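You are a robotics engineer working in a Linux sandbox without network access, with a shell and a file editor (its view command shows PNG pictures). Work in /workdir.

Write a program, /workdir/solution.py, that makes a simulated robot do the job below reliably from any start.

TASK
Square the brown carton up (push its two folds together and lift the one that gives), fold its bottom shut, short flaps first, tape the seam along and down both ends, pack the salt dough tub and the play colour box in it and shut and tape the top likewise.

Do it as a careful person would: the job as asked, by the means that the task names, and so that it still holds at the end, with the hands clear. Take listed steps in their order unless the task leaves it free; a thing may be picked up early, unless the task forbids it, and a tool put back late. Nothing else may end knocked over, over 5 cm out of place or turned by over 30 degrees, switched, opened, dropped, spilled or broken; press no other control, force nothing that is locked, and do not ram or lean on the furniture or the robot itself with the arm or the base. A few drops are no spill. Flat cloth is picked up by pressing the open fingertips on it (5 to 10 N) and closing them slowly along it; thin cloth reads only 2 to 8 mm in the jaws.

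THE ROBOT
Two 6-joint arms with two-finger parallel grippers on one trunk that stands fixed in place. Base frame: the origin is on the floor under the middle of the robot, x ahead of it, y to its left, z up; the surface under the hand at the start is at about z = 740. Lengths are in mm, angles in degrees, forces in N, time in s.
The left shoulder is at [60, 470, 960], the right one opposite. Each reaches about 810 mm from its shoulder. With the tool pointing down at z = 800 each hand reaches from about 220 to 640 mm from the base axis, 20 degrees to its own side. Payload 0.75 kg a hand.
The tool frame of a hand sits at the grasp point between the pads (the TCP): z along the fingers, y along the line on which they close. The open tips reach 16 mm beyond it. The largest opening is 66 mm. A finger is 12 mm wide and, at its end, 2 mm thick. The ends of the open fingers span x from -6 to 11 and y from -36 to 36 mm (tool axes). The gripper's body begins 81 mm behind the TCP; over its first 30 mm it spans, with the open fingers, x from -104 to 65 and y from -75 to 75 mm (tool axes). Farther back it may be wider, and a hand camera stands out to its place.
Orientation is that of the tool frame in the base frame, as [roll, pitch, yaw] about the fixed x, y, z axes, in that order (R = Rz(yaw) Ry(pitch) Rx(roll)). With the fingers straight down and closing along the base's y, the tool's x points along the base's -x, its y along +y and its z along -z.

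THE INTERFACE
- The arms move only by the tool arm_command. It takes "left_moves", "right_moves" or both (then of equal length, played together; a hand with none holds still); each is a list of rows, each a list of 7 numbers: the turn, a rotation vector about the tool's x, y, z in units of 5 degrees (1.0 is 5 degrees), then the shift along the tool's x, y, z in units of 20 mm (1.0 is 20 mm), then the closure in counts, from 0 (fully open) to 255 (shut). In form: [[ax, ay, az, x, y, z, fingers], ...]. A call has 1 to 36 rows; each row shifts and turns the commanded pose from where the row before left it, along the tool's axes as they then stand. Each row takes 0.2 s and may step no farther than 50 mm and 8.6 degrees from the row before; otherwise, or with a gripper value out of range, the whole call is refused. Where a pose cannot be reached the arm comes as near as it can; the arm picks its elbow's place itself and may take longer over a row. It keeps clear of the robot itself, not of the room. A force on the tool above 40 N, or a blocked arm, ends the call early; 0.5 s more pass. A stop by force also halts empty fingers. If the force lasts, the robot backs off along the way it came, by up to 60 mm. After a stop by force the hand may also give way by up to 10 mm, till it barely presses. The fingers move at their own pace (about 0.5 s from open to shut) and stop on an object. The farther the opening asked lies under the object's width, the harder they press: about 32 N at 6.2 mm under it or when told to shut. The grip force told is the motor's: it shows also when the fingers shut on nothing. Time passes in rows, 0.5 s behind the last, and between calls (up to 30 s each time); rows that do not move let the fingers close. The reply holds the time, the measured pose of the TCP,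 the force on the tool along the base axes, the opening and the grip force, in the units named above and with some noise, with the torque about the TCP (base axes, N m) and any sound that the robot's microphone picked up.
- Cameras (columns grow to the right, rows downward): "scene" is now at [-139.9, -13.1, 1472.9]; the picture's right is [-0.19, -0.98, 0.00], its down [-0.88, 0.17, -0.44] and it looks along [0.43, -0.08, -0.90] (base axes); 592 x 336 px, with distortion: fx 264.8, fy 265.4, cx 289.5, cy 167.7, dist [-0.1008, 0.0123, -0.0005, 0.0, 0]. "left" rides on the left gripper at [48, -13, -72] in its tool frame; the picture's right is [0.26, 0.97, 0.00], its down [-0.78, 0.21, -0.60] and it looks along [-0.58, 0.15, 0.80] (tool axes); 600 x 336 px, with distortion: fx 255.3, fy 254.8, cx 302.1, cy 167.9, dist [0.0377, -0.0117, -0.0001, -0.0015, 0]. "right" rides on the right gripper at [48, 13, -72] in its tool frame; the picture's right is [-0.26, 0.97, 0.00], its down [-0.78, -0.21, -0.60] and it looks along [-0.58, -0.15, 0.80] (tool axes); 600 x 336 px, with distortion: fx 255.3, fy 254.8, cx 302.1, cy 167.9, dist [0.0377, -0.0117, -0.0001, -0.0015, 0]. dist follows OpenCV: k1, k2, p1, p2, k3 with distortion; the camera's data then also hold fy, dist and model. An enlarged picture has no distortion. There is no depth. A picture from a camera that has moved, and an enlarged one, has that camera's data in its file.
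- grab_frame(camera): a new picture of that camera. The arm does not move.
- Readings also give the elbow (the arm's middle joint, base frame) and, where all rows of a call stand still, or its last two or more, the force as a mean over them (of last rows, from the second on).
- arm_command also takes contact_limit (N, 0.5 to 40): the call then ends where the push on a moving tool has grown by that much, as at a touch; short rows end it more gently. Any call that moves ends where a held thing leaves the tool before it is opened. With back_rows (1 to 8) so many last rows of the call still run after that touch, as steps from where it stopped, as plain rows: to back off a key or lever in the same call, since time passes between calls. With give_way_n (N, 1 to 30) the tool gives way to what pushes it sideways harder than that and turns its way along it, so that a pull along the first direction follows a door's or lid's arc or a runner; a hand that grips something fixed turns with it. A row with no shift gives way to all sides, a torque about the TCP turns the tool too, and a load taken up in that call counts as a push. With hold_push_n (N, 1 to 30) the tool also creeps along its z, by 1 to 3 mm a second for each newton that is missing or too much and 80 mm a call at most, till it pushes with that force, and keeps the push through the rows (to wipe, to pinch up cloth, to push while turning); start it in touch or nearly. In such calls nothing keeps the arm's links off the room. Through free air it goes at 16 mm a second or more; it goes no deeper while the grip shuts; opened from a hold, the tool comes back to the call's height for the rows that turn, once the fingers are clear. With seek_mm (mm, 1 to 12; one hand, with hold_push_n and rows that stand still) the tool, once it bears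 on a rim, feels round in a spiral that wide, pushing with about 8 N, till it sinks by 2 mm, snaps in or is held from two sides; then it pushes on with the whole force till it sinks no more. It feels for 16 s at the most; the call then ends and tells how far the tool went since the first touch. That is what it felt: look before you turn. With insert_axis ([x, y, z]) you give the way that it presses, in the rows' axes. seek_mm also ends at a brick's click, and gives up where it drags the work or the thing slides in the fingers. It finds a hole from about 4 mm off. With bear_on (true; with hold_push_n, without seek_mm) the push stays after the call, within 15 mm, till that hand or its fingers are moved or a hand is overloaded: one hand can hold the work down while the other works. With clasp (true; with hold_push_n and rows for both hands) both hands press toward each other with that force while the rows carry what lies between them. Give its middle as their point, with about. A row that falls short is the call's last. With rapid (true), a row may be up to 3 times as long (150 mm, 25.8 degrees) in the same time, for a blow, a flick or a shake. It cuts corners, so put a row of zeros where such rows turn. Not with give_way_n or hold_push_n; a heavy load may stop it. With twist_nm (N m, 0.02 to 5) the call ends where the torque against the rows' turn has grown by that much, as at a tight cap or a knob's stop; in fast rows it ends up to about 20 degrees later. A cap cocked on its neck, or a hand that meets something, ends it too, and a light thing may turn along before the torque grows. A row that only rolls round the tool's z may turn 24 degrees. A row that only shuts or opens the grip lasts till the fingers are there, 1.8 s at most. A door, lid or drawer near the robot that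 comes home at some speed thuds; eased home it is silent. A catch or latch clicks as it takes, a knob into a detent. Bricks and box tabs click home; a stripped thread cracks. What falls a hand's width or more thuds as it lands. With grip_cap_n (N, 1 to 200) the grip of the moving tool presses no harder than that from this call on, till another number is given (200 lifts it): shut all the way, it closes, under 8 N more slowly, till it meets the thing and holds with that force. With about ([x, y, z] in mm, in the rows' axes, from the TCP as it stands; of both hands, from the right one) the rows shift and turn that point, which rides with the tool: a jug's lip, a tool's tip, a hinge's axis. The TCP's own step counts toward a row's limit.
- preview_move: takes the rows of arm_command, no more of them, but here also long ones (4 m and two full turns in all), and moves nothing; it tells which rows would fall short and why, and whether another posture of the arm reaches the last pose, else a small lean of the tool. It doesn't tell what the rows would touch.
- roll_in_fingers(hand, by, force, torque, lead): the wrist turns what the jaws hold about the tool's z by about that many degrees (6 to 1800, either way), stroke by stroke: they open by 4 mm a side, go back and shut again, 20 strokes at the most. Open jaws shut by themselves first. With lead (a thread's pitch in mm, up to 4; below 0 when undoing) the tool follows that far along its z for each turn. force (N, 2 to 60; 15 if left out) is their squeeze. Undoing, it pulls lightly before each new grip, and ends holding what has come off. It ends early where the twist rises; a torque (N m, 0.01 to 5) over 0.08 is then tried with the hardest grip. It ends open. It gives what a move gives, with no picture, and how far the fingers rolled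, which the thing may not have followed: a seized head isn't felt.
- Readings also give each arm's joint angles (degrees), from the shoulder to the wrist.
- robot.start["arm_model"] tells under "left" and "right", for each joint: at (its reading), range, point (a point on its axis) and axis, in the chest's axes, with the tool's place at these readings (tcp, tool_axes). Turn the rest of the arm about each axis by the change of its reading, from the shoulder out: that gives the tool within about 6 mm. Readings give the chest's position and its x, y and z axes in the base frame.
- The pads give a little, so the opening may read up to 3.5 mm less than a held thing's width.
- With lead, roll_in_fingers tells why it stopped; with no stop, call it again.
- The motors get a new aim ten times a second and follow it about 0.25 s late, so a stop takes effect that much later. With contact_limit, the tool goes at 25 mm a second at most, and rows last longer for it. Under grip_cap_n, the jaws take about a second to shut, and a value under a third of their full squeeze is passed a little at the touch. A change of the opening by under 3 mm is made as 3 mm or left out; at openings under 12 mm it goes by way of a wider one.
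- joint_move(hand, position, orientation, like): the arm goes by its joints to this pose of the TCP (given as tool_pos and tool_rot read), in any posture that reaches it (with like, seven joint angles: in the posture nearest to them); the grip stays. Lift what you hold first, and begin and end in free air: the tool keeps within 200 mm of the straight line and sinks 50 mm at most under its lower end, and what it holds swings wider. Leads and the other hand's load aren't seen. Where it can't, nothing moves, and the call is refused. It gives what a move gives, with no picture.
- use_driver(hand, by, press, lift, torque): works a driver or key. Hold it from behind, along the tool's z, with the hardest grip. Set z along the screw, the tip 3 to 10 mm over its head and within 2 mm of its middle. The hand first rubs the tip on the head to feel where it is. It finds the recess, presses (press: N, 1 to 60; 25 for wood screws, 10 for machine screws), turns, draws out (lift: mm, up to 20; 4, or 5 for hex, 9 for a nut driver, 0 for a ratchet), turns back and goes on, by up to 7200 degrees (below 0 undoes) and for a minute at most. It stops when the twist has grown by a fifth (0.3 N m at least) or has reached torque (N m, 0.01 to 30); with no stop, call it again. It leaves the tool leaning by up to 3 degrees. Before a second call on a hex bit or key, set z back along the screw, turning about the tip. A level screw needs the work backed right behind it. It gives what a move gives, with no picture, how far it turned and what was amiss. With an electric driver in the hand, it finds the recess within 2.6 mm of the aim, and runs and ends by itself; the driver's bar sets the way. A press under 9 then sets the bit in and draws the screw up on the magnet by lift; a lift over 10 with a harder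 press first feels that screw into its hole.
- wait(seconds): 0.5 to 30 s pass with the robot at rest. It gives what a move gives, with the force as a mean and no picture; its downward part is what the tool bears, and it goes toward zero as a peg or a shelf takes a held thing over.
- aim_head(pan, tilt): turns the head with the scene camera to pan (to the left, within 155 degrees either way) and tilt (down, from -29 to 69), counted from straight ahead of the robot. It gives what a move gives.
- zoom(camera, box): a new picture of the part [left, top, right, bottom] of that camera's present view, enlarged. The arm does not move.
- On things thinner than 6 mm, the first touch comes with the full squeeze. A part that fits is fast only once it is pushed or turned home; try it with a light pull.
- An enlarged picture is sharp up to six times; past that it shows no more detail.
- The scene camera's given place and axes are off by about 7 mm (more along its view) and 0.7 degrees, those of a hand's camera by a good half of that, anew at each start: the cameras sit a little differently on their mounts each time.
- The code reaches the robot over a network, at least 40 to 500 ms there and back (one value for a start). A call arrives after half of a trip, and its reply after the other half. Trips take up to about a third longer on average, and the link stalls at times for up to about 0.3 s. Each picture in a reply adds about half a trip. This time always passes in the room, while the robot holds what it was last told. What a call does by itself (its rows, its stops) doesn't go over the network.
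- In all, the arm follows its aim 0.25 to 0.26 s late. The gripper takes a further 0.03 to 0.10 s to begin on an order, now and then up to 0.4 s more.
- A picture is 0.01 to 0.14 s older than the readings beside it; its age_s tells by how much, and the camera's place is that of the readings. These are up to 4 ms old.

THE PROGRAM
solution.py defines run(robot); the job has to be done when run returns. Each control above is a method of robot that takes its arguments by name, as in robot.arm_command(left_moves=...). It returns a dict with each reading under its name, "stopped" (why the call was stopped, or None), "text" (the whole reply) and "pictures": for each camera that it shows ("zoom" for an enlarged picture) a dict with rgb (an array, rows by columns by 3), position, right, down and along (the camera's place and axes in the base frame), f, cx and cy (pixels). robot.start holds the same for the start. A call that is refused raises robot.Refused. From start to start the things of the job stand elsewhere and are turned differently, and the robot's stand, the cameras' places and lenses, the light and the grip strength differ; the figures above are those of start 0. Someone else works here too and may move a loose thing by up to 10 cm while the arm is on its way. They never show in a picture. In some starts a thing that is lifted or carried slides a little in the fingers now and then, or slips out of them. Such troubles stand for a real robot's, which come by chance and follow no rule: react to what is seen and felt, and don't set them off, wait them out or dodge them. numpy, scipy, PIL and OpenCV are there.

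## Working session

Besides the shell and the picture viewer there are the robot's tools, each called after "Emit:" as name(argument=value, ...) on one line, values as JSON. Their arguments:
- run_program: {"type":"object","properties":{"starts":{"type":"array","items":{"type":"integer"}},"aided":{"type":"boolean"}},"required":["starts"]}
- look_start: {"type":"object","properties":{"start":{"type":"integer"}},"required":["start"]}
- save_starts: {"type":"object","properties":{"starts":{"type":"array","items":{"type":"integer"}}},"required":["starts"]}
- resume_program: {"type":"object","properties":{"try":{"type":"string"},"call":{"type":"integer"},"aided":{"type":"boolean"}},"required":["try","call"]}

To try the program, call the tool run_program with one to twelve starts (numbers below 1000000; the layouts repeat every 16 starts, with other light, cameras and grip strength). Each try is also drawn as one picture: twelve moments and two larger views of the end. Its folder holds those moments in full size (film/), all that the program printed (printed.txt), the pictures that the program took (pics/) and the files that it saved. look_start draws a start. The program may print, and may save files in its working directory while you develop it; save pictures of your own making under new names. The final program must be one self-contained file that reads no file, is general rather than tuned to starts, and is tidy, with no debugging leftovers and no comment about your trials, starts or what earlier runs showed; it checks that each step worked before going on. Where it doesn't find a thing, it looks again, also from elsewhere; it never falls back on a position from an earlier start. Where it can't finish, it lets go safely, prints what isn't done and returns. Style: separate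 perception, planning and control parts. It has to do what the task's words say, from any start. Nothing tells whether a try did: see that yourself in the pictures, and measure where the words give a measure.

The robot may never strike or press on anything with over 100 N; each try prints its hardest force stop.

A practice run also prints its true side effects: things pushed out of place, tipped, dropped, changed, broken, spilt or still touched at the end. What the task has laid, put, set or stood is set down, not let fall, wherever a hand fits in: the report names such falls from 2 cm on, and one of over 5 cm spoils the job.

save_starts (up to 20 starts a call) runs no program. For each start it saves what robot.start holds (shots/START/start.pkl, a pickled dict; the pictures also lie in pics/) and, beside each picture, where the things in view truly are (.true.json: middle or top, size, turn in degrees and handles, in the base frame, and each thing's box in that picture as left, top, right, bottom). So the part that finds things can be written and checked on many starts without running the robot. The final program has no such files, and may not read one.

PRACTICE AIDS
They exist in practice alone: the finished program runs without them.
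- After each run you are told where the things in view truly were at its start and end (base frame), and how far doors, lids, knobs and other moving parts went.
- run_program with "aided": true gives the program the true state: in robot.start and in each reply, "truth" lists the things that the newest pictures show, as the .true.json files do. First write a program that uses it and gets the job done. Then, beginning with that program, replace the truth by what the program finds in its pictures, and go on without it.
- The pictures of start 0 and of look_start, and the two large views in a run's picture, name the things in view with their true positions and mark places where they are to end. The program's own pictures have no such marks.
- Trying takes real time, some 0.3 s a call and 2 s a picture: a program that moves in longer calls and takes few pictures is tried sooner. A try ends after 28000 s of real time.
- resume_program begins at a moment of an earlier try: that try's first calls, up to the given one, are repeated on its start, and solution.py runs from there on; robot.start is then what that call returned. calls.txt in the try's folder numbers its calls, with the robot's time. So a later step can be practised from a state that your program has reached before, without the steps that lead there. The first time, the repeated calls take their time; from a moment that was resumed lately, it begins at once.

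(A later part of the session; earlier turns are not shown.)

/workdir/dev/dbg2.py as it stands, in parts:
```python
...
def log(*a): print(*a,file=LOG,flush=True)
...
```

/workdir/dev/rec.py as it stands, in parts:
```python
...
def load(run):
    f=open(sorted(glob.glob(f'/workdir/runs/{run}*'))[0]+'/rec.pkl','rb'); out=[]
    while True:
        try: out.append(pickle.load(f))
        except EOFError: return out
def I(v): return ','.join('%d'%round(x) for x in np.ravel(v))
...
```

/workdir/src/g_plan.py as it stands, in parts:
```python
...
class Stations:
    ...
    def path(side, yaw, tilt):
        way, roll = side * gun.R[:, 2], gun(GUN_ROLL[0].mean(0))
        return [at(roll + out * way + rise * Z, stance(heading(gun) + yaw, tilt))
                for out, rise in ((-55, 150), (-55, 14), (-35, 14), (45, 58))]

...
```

```bash
cd /workdir && cat > dev/tub.py <<'EOF'
import sys; sys.path.insert(0,'/workdir/dev')
from rec import *
run,a,b=sys.argv[1],int(sys.argv[2]),int(sys.argv[3]); name=sys.argv[4] if len(sys.argv)>4 else 'salt dough tub'
for r in load(run):
    if a<=r['n']<=b:
        t=r['truth'].get(name); m=r['arms']['left']
        print(r['n'],r['name'],r['stack'][:2],'L',I(m['p']+m['R'][:,2]*16),'F',I(m['F']),'o%.0f'%m['op'],t and (I(t['centre']),t['tilt']),r['heard'],r['stopped'] or '')
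EOF
python3 dev/tub.py 149_start234 58 70; python3 dev/tub.py 149_start239 58 68;  python3 dev/tub.py 149_start237 436 450
```

```text
58 wait [] L 332,341,994 F 1,0,3 o66 ('327,167,771', 0)  
59 zoom ['find:1569', 'attempt:1640'] L 332,341,994 F 1,0,3 o66 ('327,167,771', 0)  
60 arm_command ['pick:1601', 'attempt:1645'] L 310,181,867 F -5,5,1 o66 ('327,167,771', 0)  
61 grab_frame ['pick:1602', 'attempt:1645'] L 310,181,867 F -5,5,1 o66 ('327,167,771', 0)  
62 arm_command ['pick:1607', 'attempt:1645'] L 334,164,827 F 2,-1,3 o66 ('368,121,771', 0)  
63 arm_command ['pick:1608', 'attempt:1645'] L 332,165,781 F 1,-2,4 o66 ('391,95,771', 0)  
64 arm_command ['pick:1609', 'attempt:1645'] L 330,161,781 F -5,6,1 o66 ('391,95,771', 0)  
65 arm_command ['pick:1609', 'attempt:1645'] L 330,160,782 F 6,-8,-3 o66 ('391,95,771', 0)  
66 arm_command ['pick:1609', 'attempt:1645'] L 332,164,783 F 5,-7,-4 o66 ('391,95,771', 0)  
67 arm_command ['pick:1611', 'attempt:1645'] L 332,165,783 F 2,-3,-3 o0 ('391,95,771', 0)  
68 grab_frame ['persist:1498', 'park:1662'] L 332,165,783 F 2,-3,-3 o0 ('391,95,771', 0)  
69 arm_command ['let_go:1624', 'back_off:1523'] L 332,165,783 F 4,-4,-2 o14 ('391,95,771', 0)  
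70 arm_command ['back_off:1524', 'persist:1498'] L 333,165,813 F -1,-1,-5 o14 ('391,95,771', 0)  
58 wait [] L 332,341,994 F 0,0,4 o66 ('492,74,771', 0)  
59 zoom ['find:1569', 'attempt:1640'] L 332,341,994 F 0,0,4 o66 ('492,74,771', 0)  
60 arm_command ['pick:1601', 'attempt:1645'] L 469,90,856 F -8,8,1 o66 ('492,74,771', 0)  
61 grab_frame ['pick:1602', 'attempt:1645'] L 469,90,856 F -8,8,1 o66 ('492,74,771', 0)  
62 arm_command ['pick:1607', 'attempt:1645'] L 489,70,826 F 2,-1,4 o66 ('441,107,771', 0)  
63 arm_command ['pick:1608', 'attempt:1645'] L 488,71,780 F -2,2,2 o66 ('436,110,771', 0)  
64 arm_command ['pick:1609', 'attempt:1645'] L 491,72,782 F 10,-10,-4 o66 ('436,110,771', 0)  
65 arm_command ['pick:1611', 'attempt:1645'] L 490,74,782 F 2,-3,-4 o0 ('436,110,771', 0)  
66 grab_frame ['persist:1498', 'park:1662'] L 490,74,782 F 2,-3,-4 o0 ('436,110,771', 0)  
67 arm_command ['let_go:1624', 'back_off:1523'] L 491,74,782 F 2,-2,-4 o14 ('436,110,771', 0)  
68 arm_command ['back_off:1524', 'persist:1498'] L 485,80,811 F 10,-9,-4 o14 ('436,110,771', 0)  
436 arm_command ['let_go:1624', 'leave_flap:1851'] L 346,130,881 F 0,0,0 o40 ('351,233,771', 0)  
437 arm_command ['leave_flap:1853', 'attempt:2294'] L 342,132,948 F 0,1,-5 o40 ('351,233,771', 0)  
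438 arm_command ['rest:1586', 'attempt:2295'] L 343,130,957 F -1,0,-5 o40 ('351,233,771', 0)  
439 arm_command ['rest:1587', 'attempt:2295'] L 331,342,991 F 7,-5,2 o40 ('351,233,771', 0)  
440 zoom ['see_carton:2276', 'attempt:2285'] L 331,342,991 F 7,-5,2 o40 ('351,233,771', 0)  
441 arm_command ['pick:1601', 'stow:2314'] L 335,259,858 F 1,0,4 o66 ('351,233,771', 0)  
442 grab_frame ['pick:1602', 'stow:2314'] L 335,259,858 F 1,0,4 o66 ('351,233,771', 0)  
443 arm_command ['pick:1607', 'stow:2314'] L 348,232,828 F 2,-1,5 o66 ('296,214,771', 0)  
444 arm_command ['pick:1608', 'stow:2314'] L 349,232,783 F 1,-2,4 o66 ('281,207,771', 0)  
445 arm_command ['pick:1609', 'stow:2314'] L 349,234,783 F -1,2,-7 o66 ('281,207,771', 0)  
446 arm_command ['pick:1609', 'stow:2314'] L 350,233,785 F -1,1,-4 o66 ('281,207,771', 0)  
447 arm_command ['pick:1611', 'stow:2314'] L 353,231,786 F 0,1,-5 o0 ('281,207,771', 0)  
448 grab_frame ['persist:1498', 'pack:2337'] L 353,231,786 F 0,1,-5 o0 ('281,207,771', 0)  
449 arm_command ['let_go:1624', 'back_off:1523'] L 353,232,786 F 0,1,0 o14 ('281,207,771', 0)  
450 arm_command ['back_off:1524', 'persist:1498'] L 345,243,813 F 4,-4,-4 o14 ('281,207,771', 0)  
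```

```bash
cd /workdir && cp -r src bak/src_149 && cat > dev/sum.sh <<'EOF'
#!/bin/bash
# one line of events a try
cd /workdir; for d in runs/$1_*; do echo -n "$(basename $d | cut -c10-): "; grep -h "BACK OFF\|lay_tape\|taped\|lift_fold\|DONE\|FAIL\|topple\|fetch_gun\|inside\|Trace\|Error" $d/log.txt | cut -c1-130 | awk '{$1=$1};1' | sed -E 's/taped //; s/lay_tape ([A-Za-z]*).*/LT \1/; s/inside ([A-Za-z]*).*/in \1/; s/lift_fold/LF/; s/^[0-9]+ (seam|near|far|in) /\1 /' | tr '\n' ';' | cut -c1-1100; echo; done
EOF
chmod +x dev/sum.sh
```

```text
(no output)
```

Emit:
run_program(starts=[245,246,248,249,250,253,254,257,258,261,262,264], aided=true)

```text
start 245: the program ran to its end; ended at 1311 s after 694 calls; force stops 0; side effects: none; picture: runs/150_start245/film.png
truly, at the start (base frame, mm): salt dough tub middle [336.0, -3.0, 771.0], turned 124.0 degrees; brown carton inside top [464.0, -178.0, 813.0], turned -85.0 degrees; play colour box middle [523.0, 154.0, 765.0], turned -84.0 degrees; brown carton left bottom flap middle [423.0, -152.0, 748.0], turned to 0.0 degrees (shut 90.0, open 0.0); brown carton front bottom flap middle [422.0, -182.0, 742.0], turned to 0.0 degrees (shut 90.0, open 0.0); brown carton back bottom flap middle [436.0, -321.0, 751.0], turned to 0.0 degrees (shut 90.0, open 0.0); brown carton left wall middle [503.0, -144.0, 748.0], turned to 2.0 degrees (shut 90.0, open 0.0); brown carton back wall middle [519.0, -313.0, 751.0], turned to 178.0 degrees (shut 90.0, open 0.0); brown carton left top flap middle [582.0, -137.0, 748.0], turned to 0.0 degrees (shut 90.0, open 0.0); brown carton front top flap middle [589.0, -166.0, 742.0], turned to 0.0 degrees (shut 90.0, open 0.0); brown carton back top flap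 middle [602.0, -306.0, 751.0], turned to 0.0 degrees (shut 90.0, open 0.0); noodle die middle [328.0, 300.0, 747.0], turned 90.0 degrees; pin cap middle [423.0, 300.0, 749.0], turned 90.0 degrees; red tape gun middle [488.0, -513.0, 769.0], turned -3.0 degrees
truly, at the end (base frame, mm): brown carton middle [396.0, -71.0, 790.0], turned -47.0 degrees; noodle die middle [328.0, 300.0, 747.0], turned 90.0 degrees; star die middle [338.0, 390.0, 747.0], turned 90.0 degrees; lever knob middle [433.0, 390.0, 757.0], turned 90.0 degrees; pin cap middle [423.0, 300.0, 749.0], turned 90.0 degrees; brown carton right top flap middle [389.0, -171.0, 834.0], turned to 90.0 degrees (shut 90.0, open 0.0); brown carton back top flap middle [321.0, -148.0, 838.0], turned to 90.2 degrees (shut 90.0, open 0.0); press piston middle [528.0, 295.0, 777.0], turned 90.0 degrees; brown carton right wall middle [414.0, -197.0, 790.0], turned to 87.3 degrees (shut 90.0, open 0.0); press barrel middle [538.0, 385.0, 775.0], turned 90.0 degrees; brown carton back wall middle [294.0, -172.0, 790.0], turned to 92.7 degrees (shut 90.0, open 0.0); red tape gun middle [493.0, -511.0, 769.0], turned 4.0 degrees; press stand middle [485.0, 515.0, 837.0], turned -90.0 degrees; brown carton front top flap middle [370.0, -95.0, 838.0], turned to 90.3 degrees (shut 90.0, open 0.0); brown carton left top flap middle [301.0, -72.0, 834.0], turned to 90.0 degrees (shut 90.0, open 0.0); pivot pin middle [443.0, 645.0, 780.0], turned 90.0 degrees
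truly, parts that move: brown carton left bottom flap turns from 90 (shut) to 0 (open) degrees: 0 at the start, -0.7 to 98.6 on the way, 89.7 at the end; brown carton front bottom flap turns from 90 (shut) to 0 (open) degrees: 0 at the start, -1.5 to 90.4 on the way, 90 at the end; brown carton back bottom flap turns from 90 (shut) to 0 (open) degrees: 0 at the start, -11.5 to 90.4 on the way, 90 at the end; brown carton left wall turns from 90 (shut) to 0 (open) degrees: 2 at the start, 2 to 135 on the way, 87.3 at the end; brown carton back wall turns from 90 (shut) to 0 (open) degrees: 178 at the start, 45 to 178 on the way, 92.7 at the end; brown carton left top flap turns from 90 (shut) to 0 (open) degrees: 0 at the start, -0.6 to 95.1 on the way, 90 at the end; brown carton front top flap turns from 90 (shut) to 0 (open) degrees: 0 at the start, -1.5 to 90.3 on the way, 90.3 at the end; brown carton back top flap turns from 90 (shut) to 0 (open) degrees: 0 at the start, -1.6 to 90.3 on the way, 90.2 at the end

start 246: the program ran to its end; ended at 1008 s after 635 calls; force stops 0; side effects: none; picture: runs/150_start246/film.png
truly, at the start (base frame, mm): brown carton middle [364.0, 16.0, 742.0], turned -81.0 degrees; salt dough tub middle [613.0, 196.0, 771.0], turned 31.0 degrees; brown carton inside top [323.0, 9.0, 813.0], turned -81.0 degrees; play colour box middle [430.0, 217.0, 765.0], turned 10.0 degrees; brown carton back wall middle [385.0, -122.0, 751.0], turned to 178.0 degrees (shut 90.0, open 0.0); brown carton left wall middle [360.0, 46.0, 748.0], turned to 2.0 degrees (shut 90.0, open 0.0); brown carton back bottom flap middle [303.0, -135.0, 751.0], turned to 0.0 degrees (shut 90.0, open 0.0); brown carton front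 bottom flap middle [281.0, 3.0, 742.0], turned to 0.0 degrees (shut 90.0, open 0.0); brown carton left bottom flap middle [281.0, 33.0, 748.0], turned to 0.0 degrees (shut 90.0, open 0.0); brown carton back top flap middle [468.0, -110.0, 751.0], turned to 0.0 degrees (shut 90.0, open 0.0); brown carton front top flap middle [447.0, 29.0, 742.0], turned to 0.0 degrees (shut 90.0, open 0.0); brown carton left top flap middle [439.0, 58.0, 748.0], turned to 0.0 degrees (shut 90.0, open 0.0); noodle die middle [378.0, 350.0, 747.0], turned 90.0 degrees; pin cap middle [473.0, 350.0, 749.0], turned 90.0 degrees; star die middle [388.0, 440.0, 747.0], turned 90.0 degrees; press piston middle [578.0, 345.0, 777.0], turned 90.0 degrees
truly, at the end (base frame, mm): brown carton middle [410.0, -66.0, 790.0], turned -47.0 degrees; noodle die middle [378.0, 350.0, 747.0], turned 90.0 degrees; star die middle [388.0, 440.0, 747.0], turned 90.0 degrees; pin cap middle [473.0, 350.0, 749.0], turned 90.0 degrees; brown carton right top flap middle [404.0, -166.0, 834.0], turned to 90.2 degrees (shut 90.0, open 0.0); lever knob middle [483.0, 440.0, 757.0], turned 90.0 degrees; brown carton back top flap middle [335.0, -143.0, 838.0], turned to 90.2 degrees (shut 90.0, open 0.0); brown carton back wall middle [309.0, -167.0, 790.0], turned to 92.2 degrees (shut 90.0, open 0.0); brown carton right wall middle [429.0, -192.0, 790.0], turned to 87.8 degrees (shut 90.0, open 0.0); press piston middle [578.0, 345.0, 777.0], turned 90.0 degrees; red tape gun middle [539.0, -453.0, 769.0], turned -6.0 degrees; press barrel middle [588.0, 435.0, 775.0], turned 90.0 degrees; brown carton front top flap middle [384.0, -90.0, 838.0], turned to 90.3 degrees (shut 90.0, open 0.0); brown carton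 left top flap middle [316.0, -67.0, 834.0], turned to 90.0 degrees (shut 90.0, open 0.0); press stand middle [536.0, 565.0, 837.0], turned -90.0 degrees; brown carton left wall middle [290.0, -42.0, 790.0], turned to 87.8 degrees (shut 90.0, open 0.0)
truly, parts that move: brown carton back wall turns from 90 (shut) to 0 (open) degrees: 178 at the start, 45 to 178 on the way, 92.2 at the end; brown carton left wall turns from 90 (shut) to 0 (open) degrees: 2 at the start, 2 to 135 on the way, 87.8 at the end; brown carton back bottom flap turns from 90 (shut) to 0 (open) degrees: 0 at the start, -10.1 to 90.4 on the way, 90 at the end; brown carton front bottom flap turns from 90 (shut) to 0 (open) degrees: 0 at the start, -2.1 to 90.4 on the way, 90 at the end; brown carton left bottom flap turns from 90 (shut) to 0 (open) degrees: 0 at the start, -0.7 to 92.7 on the way, 89.7 at the end; brown carton back top flap turns from 90 (shut) to 0 (open) degrees: 0 at the start, -0.9 to 90.4 on the way, 90.2 at the end; brown carton front top flap turns from 90 (shut) to 0 (open) degrees: 0 at the start, -2.6 to 90.4 on the way, 90.3 at the end; brown carton left top flap turns from 90 (shut) to 0 (open) degrees: 0 at the start, -1.4 to 95.6 on the way, 90 at the end

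start 248: the program ran to its end; ended at 951 s after 583 calls; force stops 0; side effects: none; picture: runs/150_start248/film.png
truly, at the start (base frame, mm): brown carton middle [482.0, -61.0, 742.0], turned -67.0 degrees; salt dough tub middle [392.0, 213.0, 771.0], turned 165.0 degrees; brown carton inside top [444.0, -77.0, 813.0], turned -67.0 degrees; play colour box middle [493.0, 262.0, 765.0], turned 35.0 degrees; brown carton left bottom flap middle [397.0, -63.0, 748.0], turned to 0.0 degrees (shut 90.0, open 0.0); brown carton front bottom flap middle [405.0, -93.0, 742.0], turned to 0.0 degrees (shut 90.0, open 0.0); brown carton left wall middle [471.0, -33.0, 748.0], turned to 2.0 degrees (shut 90.0, open 0.0); brown carton back bottom flap middle [459.0, -222.0, 751.0], turned to 0.0 degrees (shut 90.0, open 0.0); brown carton back wall middle [536.0, -190.0, 751.0], turned to 178.0 degrees (shut 90.0, open 0.0); pivot pin middle [493.0, 695.0, 780.0], turned 90.0 degrees; catch dish middle [378.0, 690.0, 751.0], turned 90.0 degrees; brown carton left top flap middle [545.0, -2.0, 748.0], turned to 0.0 degrees (shut 90.0, open 0.0); brown carton front top flap middle [560.0, -29.0, 742.0], turned to 0.0 degrees (shut 90.0, open 0.0); pin block middle [493.0, 695.0, 762.0], turned -90.0 degrees; press lever middle [506.0, 775.0, 756.0], turned -86.0 degrees; brown carton back top flap middle [614.0, -158.0, 751.0], turned to 0.0 degrees (shut 90.0, open 0.0)
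truly, at the end (base frame, mm): brown carton middle [414.0, -61.0, 790.0], turned -44.0 degrees; noodle die middle [378.0, 350.0, 747.0], turned 90.0 degrees; star die middle [388.0, 440.0, 747.0], turned 90.0 degrees; pin cap middle [473.0, 350.0, 749.0], turned 90.0 degrees; brown carton right top flap middle [412.0, -161.0, 834.0], turned to 90.0 degrees (shut 90.0, open 0.0); brown carton back top flap middle [342.0, -142.0, 838.0], turned to 90.2 degrees (shut 90.0, open 0.0); lever knob middle [483.0, 440.0, 757.0], turned 90.0 degrees; brown carton back wall middle [317.0, -167.0, 790.0], turned to 91.9 degrees (shut 90.0, open 0.0); red tape gun middle [518.0, -428.0, 769.0], turned -5.0 degrees; brown carton right wall middle [439.0, -185.0, 790.0], turned to 88.1 degrees (shut 90.0, open 0.0); press piston middle [578.0, 345.0, 777.0], turned 90.0 degrees; press barrel middle [588.0, 435.0, 775.0], turned 90.0 degrees; brown carton front top flap middle [389.0, -87.0, 838.0], turned to 90.3 degrees (shut 90.0, open 0.0); brown carton left top flap middle [319.0, -68.0, 834.0], turned to 90.0 degrees (shut 90.0, open 0.0); press stand middle [536.0, 565.0, 837.0], turned -90.0 degrees; brown carton left wall middle [292.0, -44.0, 790.0], turned to 88.1 degrees (shut 90.0, open 0.0)
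truly, parts that move: brown carton left bottom flap turns from 90 (shut) to 0 (open) degrees: 0 at the start, -1.1 to 98.7 on the way, 89.7 at the end; brown carton front bottom flap turns from 90 (shut) to 0 (open) degrees: 0 at the start, -4.2 to 90.4 on the way, 90 at the end; brown carton left wall turns from 90 (shut) to 0 (open) degrees: 2 at the start, 2 to 135 on the way, 88.1 at the end; brown carton back bottom flap turns from 90 (shut) to 0 (open) degrees: 0 at the start, -6.3 to 90.4 on the way, 90 at the end; brown carton back wall turns from 90 (shut) to 0 (open) degrees: 178 at the start, 45 to 178 on the way, 91.9 at the end; brown carton left top flap turns from 90 (shut) to 0 (open) degrees: 0 at the start, -1.3 to 95.2 on the way, 90 at the end; brown carton front top flap turns from 90 (shut) to 0 (open) degrees: 0 at the start, -2.1 to 90.3 on the way, 90.3 at the end; brown carton back top flap turns from 90 (shut) to 0 (open) degrees: 0 at the start, -1 to 90.3 on the way, 90.2 at the end

start 249: the program ran to its end; ended at 998 s after 634 calls; force stops 0; side effects: none; picture: runs/150_start249/film.png
truly, at the start (base frame, mm): brown carton middle [283.0, -87.0, 742.0], turned -88.0 degrees; salt dough tub middle [347.0, 111.0, 771.0], turned 157.0 degrees; brown carton inside top [241.0, -89.0, 813.0], turned -88.0 degrees; play colour box middle [456.0, 36.0, 765.0], turned -143.0 degrees; brown carton back wall middle [289.0, -227.0, 751.0], turned to 178.0 degrees (shut 90.0, open 0.0); brown carton back top flap middle [372.0, -224.0, 751.0], turned to 0.0 degrees (shut 90.0, open 0.0); brown carton front top flap middle [367.0, -84.0, 742.0], turned to 0.0 degrees (shut 90.0, open 0.0); brown carton left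 wall middle [282.0, -57.0, 748.0], turned to 2.0 degrees (shut 90.0, open 0.0); brown carton left top flap middle [362.0, -54.0, 748.0], turned to 0.0 degrees (shut 90.0, open 0.0); brown carton back bottom flap middle [205.0, -230.0, 751.0], turned to 0.0 degrees (shut 90.0, open 0.0); noodle die middle [278.0, 250.0, 747.0], turned 90.0 degrees; brown carton left bottom flap middle [202.0, -60.0, 748.0], turned to 0.0 degrees (shut 90.0, open 0.0); pin cap middle [373.0, 250.0, 749.0], turned 90.0 degrees; press piston middle [478.0, 245.0, 777.0], turned 90.0 degrees; star die middle [288.0, 340.0, 747.0], turned 90.0 degrees; lever knob middle [383.0, 340.0, 757.0], turned 90.0 degrees
truly, at the end (base frame, mm): brown carton middle [401.0, -61.0, 790.0], turned -47.0 degrees; lever knob middle [383.0, 340.0, 757.0], turned 90.0 degrees; star die middle [288.0, 340.0, 747.0], turned 90.0 degrees; pin cap middle [373.0, 250.0, 749.0], turned 90.0 degrees; press barrel middle [488.0, 335.0, 775.0], turned 90.0 degrees; noodle die middle [278.0, 250.0, 747.0], turned 90.0 degrees; press stand middle [436.0, 465.0, 837.0], turned -90.0 degrees; press piston middle [478.0, 245.0, 777.0], turned 90.0 degrees; brown carton right top flap middle [394.0, -162.0, 834.0], turned to 90.0 degrees (shut 90.0, open 0.0); brown carton back top flap middle [325.0, -138.0, 838.0], turned to 90.2 degrees (shut 90.0, open 0.0); brown carton right wall middle [419.0, -187.0, 790.0], turned to 87.7 degrees (shut 90.0, open 0.0); brown carton back wall middle [299.0, -163.0, 790.0], turned to 92.3 degrees (shut 90.0, open 0.0); red tape gun middle [447.0, -592.0, 769.0], turned 9.0 degrees; pivot pin middle [393.0, 595.0, 780.0], turned 90.0 degrees; pin block middle [393.0, 595.0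, 762.0], turned -90.0 degrees; brown carton front top flap middle [375.0, -86.0, 838.0], turned to 90.3 degrees (shut 90.0, open 0.0)
truly, parts that move: brown carton back wall turns from 90 (shut) to 0 (open) degrees: 178 at the start, 45 to 178 on the way, 92.3 at the end; brown carton back top flap turns from 90 (shut) to 0 (open) degrees: 0 at the start, -0.4 to 90.3 on the way, 90.2 at the end; brown carton front top flap turns from 90 (shut) to 0 (open) degrees: 0 at the start, -3 to 90.3 on the way, 90.3 at the end; brown carton left wall turns from 90 (shut) to 0 (open) degrees: 2 at the start, 2 to 135 on the way, 87.7 at the end; brown carton left top flap turns from 90 (shut) to 0 (open) degrees: 0 at the start, -0.9 to 94.8 on the way, 90 at the end; brown carton back bottom flap turns from 90 (shut) to 0 (open) degrees: 0 at the start, -10.5 to 90.4 on the way, 90 at the end; brown carton left bottom flap turns from 90 (shut) to 0 (open) degrees: 0 at the start, -0.8 to 95.3 on the way, 89.7 at the end; brown carton front bottom flap turns from 90 (shut) to 0 (open) degrees: 0 at the start, -1.6 to 90.4 on the way, 90 at the end

start 250: the program ran to its end; ended at 1063 s after 678 calls; force stops 0; side effects: none; picture: runs/150_start250/film.png
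truly, at the start (base frame, mm): brown carton middle [365.0, -69.0, 742.0], turned -111.0 degrees; salt dough tub middle [327.0, 167.0, 771.0], turned 158.0 degrees; brown carton inside top [326.0, -54.0, 813.0], turned -111.0 degrees; play colour box middle [461.0, 174.0, 765.0], turned 99.0 degrees; brown carton back wall middle [315.0, -199.0, 751.0], turned to 178.0 degrees (shut 90.0, open 0.0); brown carton back bottom flap middle [237.0, -169.0, 751.0], turned to 0.0 degrees (shut 90.0, open 0.0); brown carton back top flap middle [393.0, -230.0, 751.0], turned to 0.0 degrees (shut 90.0, open 0.0); brown carton left wall middle [376.0, -41.0, 748.0], turned to 2.0 degrees (shut 90.0, open 0.0); brown carton front bottom flap middle [287.0, -39.0, 742.0], turned to 0.0 degrees (shut 90.0, open 0.0); brown carton left bottom flap middle [301.0, -12.0, 748.0], turned to 0.0 degrees (shut 90.0, open 0.0); brown carton front top flap middle [443.0, -99.0, 742.0], turned to 0.0 degrees (shut 90.0, open 0.0); brown carton left top flap middle [451.0, -69.0, 748.0], turned to 0.0 degrees (shut 90.0, open 0.0); press piston middle [478.0, 395.0, 777.0], turned 90.0 degrees; pin cap middle [373.0, 400.0, 749.0], turned 90.0 degrees; noodle die middle [278.0, 400.0, 747.0], turned 90.0 degrees; red tape gun middle [417.0, -396.0, 769.0], turned 27.0 degrees
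truly, at the end (base frame, mm): brown carton middle [396.0, -65.0, 790.0], turned -48.0 degrees; red tape gun middle [424.0, -391.0, 769.0], turned 26.0 degrees; pin cap middle [373.0, 400.0, 749.0], turned 90.0 degrees; noodle die middle [278.0, 400.0, 747.0], turned 90.0 degrees; press piston middle [478.0, 395.0, 777.0], turned 90.0 degrees; lever knob middle [383.0, 490.0, 757.0], turned 90.0 degrees; brown carton right top flap middle [388.0, -165.0, 833.0], turned to 91.0 degrees (shut 90.0, open 0.0); star die middle [288.0, 490.0, 747.0], turned 90.0 degrees; brown carton back top flap middle [319.0, -142.0, 838.0], turned to 90.1 degrees (shut 90.0, open 0.0); brown carton right wall middle [413.0, -191.0, 790.0], turned to 87.6 degrees (shut 90.0, open 0.0); press barrel middle [488.0, 485.0, 775.0], turned 90.0 degrees; brown carton back wall middle [293.0, -166.0, 790.0], turned to 92.4 degrees (shut 90.0, open 0.0); brown carton front top flap middle [369.0, -89.0, 838.0], turned to 90.3 degrees (shut 90.0, open 0.0); press stand middle [436.0, 615.0, 837.0], turned -90.0 degrees; brown carton left top flap middle [301.0, -65.0, 834.0], turned to 90.0 degrees (shut 90.0, open 0.0); dough press leaflet middle [697.0, 425.0, 873.0], turned -90.0 degrees
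truly, parts that move: brown carton back wall turns from 90 (shut) to 0 (open) degrees: 178 at the start, 45 to 178 on the way, 92.4 at the end; brown carton back bottom flap turns from 90 (shut) to 0 (open) degrees: 0 at the start, -11.3 to 90.4 on the way, 90 at the end; brown carton back top flap turns from 90 (shut) to 0 (open) degrees: 0 at the start, -1.3 to 90.4 on the way, 90.1 at the end; brown carton left wall turns from 90 (shut) to 0 (open) degrees: 2 at the start, 2 to 135 on the way, 87.6 at the end; brown carton front bottom flap turns from 90 (shut) to 0 (open) degrees: 0 at the start, -2.4 to 90.4 on the way, 90 at the end; brown carton left bottom flap turns from 90 (shut) to 0 (open) degrees: 0 at the start, -0.8 to 97.4 on the way, 89.7 at the end; brown carton front top flap turns from 90 (shut) to 0 (open) degrees: 0 at the start, -2.9 to 90.4 on the way, 90.3 at the end; brown carton left top flap turns from 90 (shut) to 0 (open) degrees: 0 at the start, -1.3 to 95 on the way, 90 at the end

start 253: the program ran to its end; ended at 1444 s after 735 calls; force stops 0; side effects: none; picture: runs/150_start253/film.png
truly, at the start (base frame, mm): salt dough tub middle [321.0, 33.0, 771.0], turned 117.0 degrees; brown carton inside top [434.0, -142.0, 813.0], turned -115.0 degrees; play colour box middle [523.0, 30.0, 765.0], turned 80.0 degrees; brown carton back top flap middle [489.0, -322.0, 751.0], turned to 0.0 degrees (shut 90.0, open 0.0); brown carton back wall middle [413.0, -287.0, 751.0], turned to 178.0 degrees (shut 90.0, open 0.0); red tape gun middle [448.0, -500.0, 769.0], turned 3.0 degrees; brown carton left bottom flap middle [412.0, -99.0, 748.0], turned to 0.0 degrees (shut 90.0, open 0.0); brown carton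 back bottom flap middle [337.0, -252.0, 751.0], turned to 0.0 degrees (shut 90.0, open 0.0); brown carton front bottom flap middle [396.0, -125.0, 742.0], turned to 0.0 degrees (shut 90.0, open 0.0); brown carton left wall middle [485.0, -133.0, 748.0], turned to 2.0 degrees (shut 90.0, open 0.0); brown carton front top flap middle [548.0, -195.0, 742.0], turned to 0.0 degrees (shut 90.0, open 0.0); brown carton left top flap middle [557.0, -166.0, 748.0], turned to 0.0 degrees (shut 90.0, open 0.0); noodle die middle [328.0, 300.0, 747.0], turned 90.0 degrees; carton leaflet middle [757.0, -316.0, 873.0], turned -95.0 degrees; pin cap middle [423.0, 300.0, 749.0], turned 90.0 degrees; press piston middle [528.0, 295.0, 777.0], turned 90.0 degrees
truly, at the end (base frame, mm): brown carton middle [394.0, -65.0, 790.0], turned -45.0 degrees; noodle die middle [328.0, 300.0, 747.0], turned 90.0 degrees; star die middle [338.0, 390.0, 747.0], turned 90.0 degrees; lever knob middle [433.0, 390.0, 757.0], turned 90.0 degrees; pin cap middle [423.0, 300.0, 749.0], turned 90.0 degrees; red tape gun middle [447.0, -501.0, 769.0], turned 2.0 degrees; brown carton right top flap middle [391.0, -166.0, 834.0], turned to 90.0 degrees (shut 90.0, open 0.0); brown carton back top flap middle [322.0, -146.0, 838.0], turned to 90.1 degrees (shut 90.0, open 0.0); brown carton right wall middle [418.0, -190.0, 790.0], turned to 87.4 degrees (shut 90.0, open 0.0); press piston middle [528.0, 295.0, 777.0], turned 90.0 degrees; press barrel middle [538.0, 385.0, 775.0], turned 90.0 degrees; brown carton back wall middle [297.0, -171.0, 790.0], turned to 92.6 degrees (shut 90.0, open 0.0); press stand middle [486.0, 515.0, 837.0], turned -90.0 degrees; brown carton front top flap middle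 [369.0, -90.0, 838.0], turned to 90.3 degrees (shut 90.0, open 0.0); brown carton left top flap middle [300.0, -70.0, 834.0], turned to 90.0 degrees (shut 90.0, open 0.0); pivot pin middle [443.0, 645.0, 780.0], turned 90.0 degrees
truly, parts that move: brown carton back top flap turns from 90 (shut) to 0 (open) degrees: 0 at the start, -2.4 to 90.3 on the way, 90.1 at the end; brown carton back wall turns from 90 (shut) to 0 (open) degrees: 178 at the start, 45 to 178 on the way, 92.6 at the end; brown carton left bottom flap turns from 90 (shut) to 0 (open) degrees: 0 at the start, -0.8 to 100.5 on the way, 89.7 at the end; brown carton back bottom flap turns from 90 (shut) to 0 (open) degrees: 0 at the start, -9.5 to 90.4 on the way, 90 at the end; brown carton front bottom flap turns from 90 (shut) to 0 (open) degrees: 0 at the start, -1.6 to 90.4 on the way, 90 at the end; brown carton left wall turns from 90 (shut) to 0 (open) degrees: 2 at the start, 2 to 135 on the way, 87.4 at the end; brown carton front top flap turns from 90 (shut) to 0 (open) degrees: 0 at the start, -2.6 to 90.3 on the way, 90.3 at the end; brown carton left top flap turns from 90 (shut) to 0 (open) degrees: 0 at the start, -0.9 to 92 on the way, 90 at the end

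start 254: the program ran to its end; ended at 1112 s after 670 calls; force stops 0; side effects: none; picture: runs/150_start254/film.png
truly, at the start (base frame, mm): salt dough tub middle [338.0, 45.0, 771.0], turned -177.0 degrees; brown carton inside top [455.0, -120.0, 813.0], turned -139.0 degrees; play colour box middle [340.0, 219.0, 765.0], turned -21.0 degrees; brown carton back bottom flap middle [321.0, -180.0, 751.0], turned to 0.0 degrees (shut 90.0, open 0.0); brown carton back wall middle [376.0, -244.0, 751.0], turned to 178.0 degrees (shut 90.0, open 0.0); brown carton front bottom flap middle [427.0, -89.0, 742.0], turned to 0.0 degrees (shut 90.0, open 0.0); brown carton left bottom flap middle [453.0, -72.0, 748.0], turned to 0.0 degrees (shut 90.0, open 0.0); brown carton back top flap middle [431.0, -307.0, 751.0], turned to 0.0 degrees (shut 90.0, open 0.0); brown carton left wall middle [505.0, -133.0, 748.0], turned to 2.0 degrees (shut 90.0, open 0.0); brown carton front top flap middle [537.0, -216.0, 742.0], turned to 0.0 degrees (shut 90.0, open 0.0); brown carton left top flap middle [557.0, -193.0, 748.0], turned to 0.0 degrees (shut 90.0, open 0.0); noodle die middle [328.0, 350.0, 747.0], turned 90.0 degrees; pin cap middle [423.0, 350.0, 749.0], turned 90.0 degrees; red tape gun middle [469.0, -436.0, 769.0], turned -1.0 degrees
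truly, at the end (base frame, mm): brown carton middle [397.0, -65.0, 790.0], turned -47.0 degrees; noodle die middle [328.0, 350.0, 747.0], turned 90.0 degrees; pin cap middle [423.0, 350.0, 749.0], turned 90.0 degrees; star die middle [338.0, 440.0, 747.0], turned 90.0 degrees; lever knob middle [433.0, 440.0, 757.0], turned 90.0 degrees; red tape gun middle [470.0, -437.0, 769.0], turned -3.0 degrees; brown carton right top flap middle [391.0, -166.0, 834.0], turned to 90.0 degrees (shut 90.0, open 0.0); press piston middle [528.0, 345.0, 777.0], turned 90.0 degrees; brown carton back top flap middle [322.0, -143.0, 838.0], turned to 90.2 degrees (shut 90.0, open 0.0); brown carton right wall middle [416.0, -191.0, 790.0], turned to 87.7 degrees (shut 90.0, open 0.0); brown carton back wall middle [296.0, -167.0, 790.0], turned to 92.3 degrees (shut 90.0, open 0.0); press barrel middle [538.0, 435.0, 775.0], turned 90.0 degrees; brown carton front top flap middle [371.0, -90.0, 838.0], turned to 90.3 degrees (shut 90.0, open 0.0); press stand middle [485.0, 565.0, 837.0], turned -90.0 degrees; brown carton left top flap middle [302.0, -67.0, 834.0], turned to 90.0 degrees (shut 90.0, open 0.0); brown carton left wall middle [277.0, -42.0, 790.0], turned to 87.7 degrees (shut 90.0, open 0.0)
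truly, parts that move: brown carton back bottom flap turns from 90 (shut) to 0 (open) degrees: 0 at the start, -10.2 to 90.4 on the way, 90 at the end; brown carton back wall turns from 90 (shut) to 0 (open) degrees: 178 at the start, 45 to 178 on the way, 92.3 at the end; brown carton front bottom flap turns from 90 (shut) to 0 (open) degrees: 0 at the start, -1.3 to 90.4 on the way, 90 at the end; brown carton left bottom flap turns from 90 (shut) to 0 (open) degrees: 0 at the start, -1.1 to 98.1 on the way, 89.7 at the end; brown carton back top flap turns from 90 (shut) to 0 (open) degrees: 0 at the start, -1.5 to 90.3 on the way, 90.2 at the end; brown carton left wall turns from 90 (shut) to 0 (open) degrees: 2 at the start, 2 to 135 on the way, 87.7 at the end; brown carton front top flap turns from 90 (shut) to 0 (open) degrees: 0 at the start, -1.4 to 90.3 on the way, 90.3 at the end; brown carton left top flap turns from 90 (shut) to 0 (open) degrees: 0 at the start, -0.5 to 93.5 on the way, 90 at the end

start 257: the program ran to its end; ended at 1084 s after 608 calls; force stops 0; side effects: none; picture: runs/150_start257/film.png
truly, at the start (base frame, mm): brown carton middle [351.0, -128.0, 742.0], turned -100.0 degrees; salt dough tub middle [336.0, 49.0, 771.0], turned 167.0 degrees; brown carton inside top [309.0, -121.0, 813.0], turned -100.0 degrees; play colour box middle [486.0, 142.0, 765.0], turned 160.0 degrees; brown carton back wall middle [326.0, -266.0, 751.0], turned to 178.0 degrees (shut 90.0, open 0.0); brown carton back top flap middle [409.0, -281.0, 751.0], turned to 0.0 degrees (shut 90.0, open 0.0); brown carton back bottom flap middle [244.0, -251.0, 751.0], turned to 0.0 degrees (shut 90.0, open 0.0); brown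 carton left wall middle [356.0, -99.0, 748.0], turned to 2.0 degrees (shut 90.0, open 0.0); brown carton front top flap middle [433.0, -143.0, 742.0], turned to 0.0 degrees (shut 90.0, open 0.0); brown carton left top flap middle [435.0, -113.0, 748.0], turned to 0.0 degrees (shut 90.0, open 0.0); brown carton front bottom flap middle [268.0, -114.0, 742.0], turned to 0.0 degrees (shut 90.0, open 0.0); brown carton left bottom flap middle [277.0, -85.0, 748.0], turned to 0.0 degrees (shut 90.0, open 0.0); carton leaflet middle [600.0, -149.0, 873.0], turned -92.0 degrees; pin cap middle [373.0, 300.0, 749.0], turned 90.0 degrees; noodle die middle [278.0, 300.0, 747.0], turned 90.0 degrees; press piston middle [478.0, 295.0, 777.0], turned 90.0 degrees
truly, at the end (base frame, mm): brown carton middle [378.0, -63.0, 790.0], turned -47.0 degrees; lever knob middle [383.0, 390.0, 757.0], turned 90.0 degrees; red tape gun middle [420.0, -466.0, 769.0], turned 14.0 degrees; pin cap middle [373.0, 300.0, 749.0], turned 90.0 degrees; star die middle [288.0, 390.0, 747.0], turned 90.0 degrees; noodle die middle [278.0, 300.0, 747.0], turned 90.0 degrees; press piston middle [478.0, 295.0, 777.0], turned 90.0 degrees; press barrel middle [488.0, 385.0, 775.0], turned 90.0 degrees; brown carton right top flap middle [372.0, -163.0, 834.0], turned to 90.0 degrees (shut 90.0, open 0.0); brown carton right wall middle [397.0, -188.0, 790.0], turned to 87.7 degrees (shut 90.0, open 0.0); brown carton back top flap middle [303.0, -140.0, 838.0], turned to 90.2 degrees (shut 90.0, open 0.0); press stand middle [435.0, 515.0, 837.0], turned -90.0 degrees; brown carton back wall middle [277.0, -165.0, 790.0], turned to 92.3 degrees (shut 90.0, open 0.0); brown carton front top flap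 middle [352.0, -87.0, 838.0], turned to 90.3 degrees (shut 90.0, open 0.0); pivot pin middle [393.0, 645.0, 780.0], turned 90.0 degrees; brown carton left top flap middle [283.0, -64.0, 834.0], turned to 90.0 degrees (shut 90.0, open 0.0)
truly, parts that move: brown carton back wall turns from 90 (shut) to 0 (open) degrees: 178 at the start, 45 to 178 on the way, 92.3 at the end; brown carton back top flap turns from 90 (shut) to 0 (open) degrees: 0 at the start, -2.7 to 90.4 on the way, 90.2 at the end; brown carton back bottom flap turns from 90 (shut) to 0 (open) degrees: 0 at the start, -11.3 to 90.4 on the way, 90 at the end; brown carton left wall turns from 90 (shut) to 0 (open) degrees: 2 at the start, 2 to 135 on the way, 87.7 at the end; brown carton front top flap turns from 90 (shut) to 0 (open) degrees: 0 at the start, -1.2 to 90.4 on the way, 90.3 at the end; brown carton left top flap turns from 90 (shut) to 0 (open) degrees: 0 at the start, -1.1 to 91.9 on the way, 90 at the end; brown carton front bottom flap turns from 90 (shut) to 0 (open) degrees: 0 at the start, -1.4 to 90.5 on the way, 90 at the end; brown carton left bottom flap turns from 90 (shut) to 0 (open) degrees: 0 at the start, -0.5 to 102.7 on the way, 89.7 at the end

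start 258: the program ran to its end; ended at 977 s after 618 calls; force stops 0; side effects: none; picture: runs/150_start258/film.png
truly, at the start (base frame, mm): brown carton middle [456.0, -76.0, 742.0], turned -106.0 degrees; salt dough tub middle [374.0, 152.0, 771.0], turned -129.0 degrees; brown carton inside top [416.0, -64.0, 813.0], turned -106.0 degrees; play colour box middle [578.0, 174.0, 765.0], turned 20.0 degrees; brown carton back bottom flap middle [336.0, -187.0, 751.0], turned to 0.0 degrees (shut 90.0, open 0.0); brown carton back wall middle [417.0, -210.0, 751.0], turned to 178.0 degrees (shut 90.0, open 0.0); brown carton front bottom flap middle [376.0, -53.0, 742.0], turned to 0.0 degrees (shut 90.0, open 0.0); brown carton left bottom flap middle [388.0, -25.0, 748.0], turned to 0.0 degrees (shut 90.0, open 0.0); brown carton left wall middle [465.0, -47.0, 748.0], turned to 2.0 degrees (shut 90.0, open 0.0); brown carton back top flap middle [497.0, -234.0, 751.0], turned to 0.0 degrees (shut 90.0, open 0.0); brown carton front top flap middle [537.0, -99.0, 742.0], turned to 0.0 degrees (shut 90.0, open 0.0); brown carton left top flap middle [541.0, -69.0, 748.0], turned to 0.0 degrees (shut 90.0, open 0.0); red tape gun middle [526.0, -353.0, 769.0], turned 10.0 degrees; noodle die middle [378.0, 400.0, 747.0], turned 90.0 degrees
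truly, at the end (base frame, mm): brown carton middle [418.0, -74.0, 790.0], turned -49.0 degrees; noodle die middle [378.0, 400.0, 747.0], turned 90.0 degrees; pin cap middle [473.0, 400.0, 749.0], turned 90.0 degrees; brown carton right top flap middle [409.0, -174.0, 834.0], turned to 90.9 degrees (shut 90.0, open 0.0); star die middle [388.0, 490.0, 747.0], turned 90.0 degrees; brown carton back top flap middle [340.0, -149.0, 838.0], turned to 90.2 degrees (shut 90.0, open 0.0); brown carton right wall middle [433.0, -200.0, 790.0], turned to 87.9 degrees (shut 90.0, open 0.0); brown carton back wall middle [314.0, -172.0, 790.0], turned to 92.1 degrees (shut 90.0, open 0.0); lever knob middle [483.0, 490.0, 757.0], turned 90.0 degrees; red tape gun middle [537.0, -360.0, 769.0], turned 5.0 degrees; press piston middle [578.0, 395.0, 777.0], turned 90.0 degrees; brown carton front top flap middle [391.0, -97.0, 838.0], turned to 90.3 degrees (shut 90.0, open 0.0); press barrel middle [588.0, 485.0, 775.0], turned 90.0 degrees; brown carton left top flap middle [323.0, -73.0, 834.0], turned to 90.0 degrees (shut 90.0, open 0.0); brown carton left wall middle [299.0, -47.0, 790.0], turned to 87.9 degrees (shut 90.0, open 0.0); press stand middle [536.0, 615.0, 837.0], turned -90.0 degrees
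truly, parts that move: brown carton back bottom flap turns from 90 (shut) to 0 (open) degrees: 0 at the start, -11.6 to 90.3 on the way, 90 at the end; brown carton back wall turns from 90 (shut) to 0 (open) degrees: 178 at the start, 45 to 178 on the way, 92.1 at the end; brown carton front bottom flap turns from 90 (shut) to 0 (open) degrees: 0 at the start, -1.5 to 90.4 on the way, 90 at the end; brown carton left bottom flap turns from 90 (shut) to 0 (open) degrees: 0 at the start, -0.6 to 100.7 on the way, 89.7 at the end; brown carton left wall turns from 90 (shut) to 0 (open) degrees: 2 at the start, 2 to 135 on the way, 87.9 at the end; brown carton back top flap turns from 90 (shut) to 0 (open) degrees: 0 at the start, -0.3 to 90.4 on the way, 90.2 at the end; brown carton front top flap turns from 90 (shut) to 0 (open) degrees: 0 at the start, -2.5 to 90.3 on the way, 90.3 at the end; brown carton left top flap turns from 90 (shut) to 0 (open) degrees: 0 at the start, -0.4 to 92.3 on the way, 90 at the end

start 261: the program ran to its end; ended at 1089 s after 605 calls; force stops 0; side effects: none; picture: runs/150_start261/film.png
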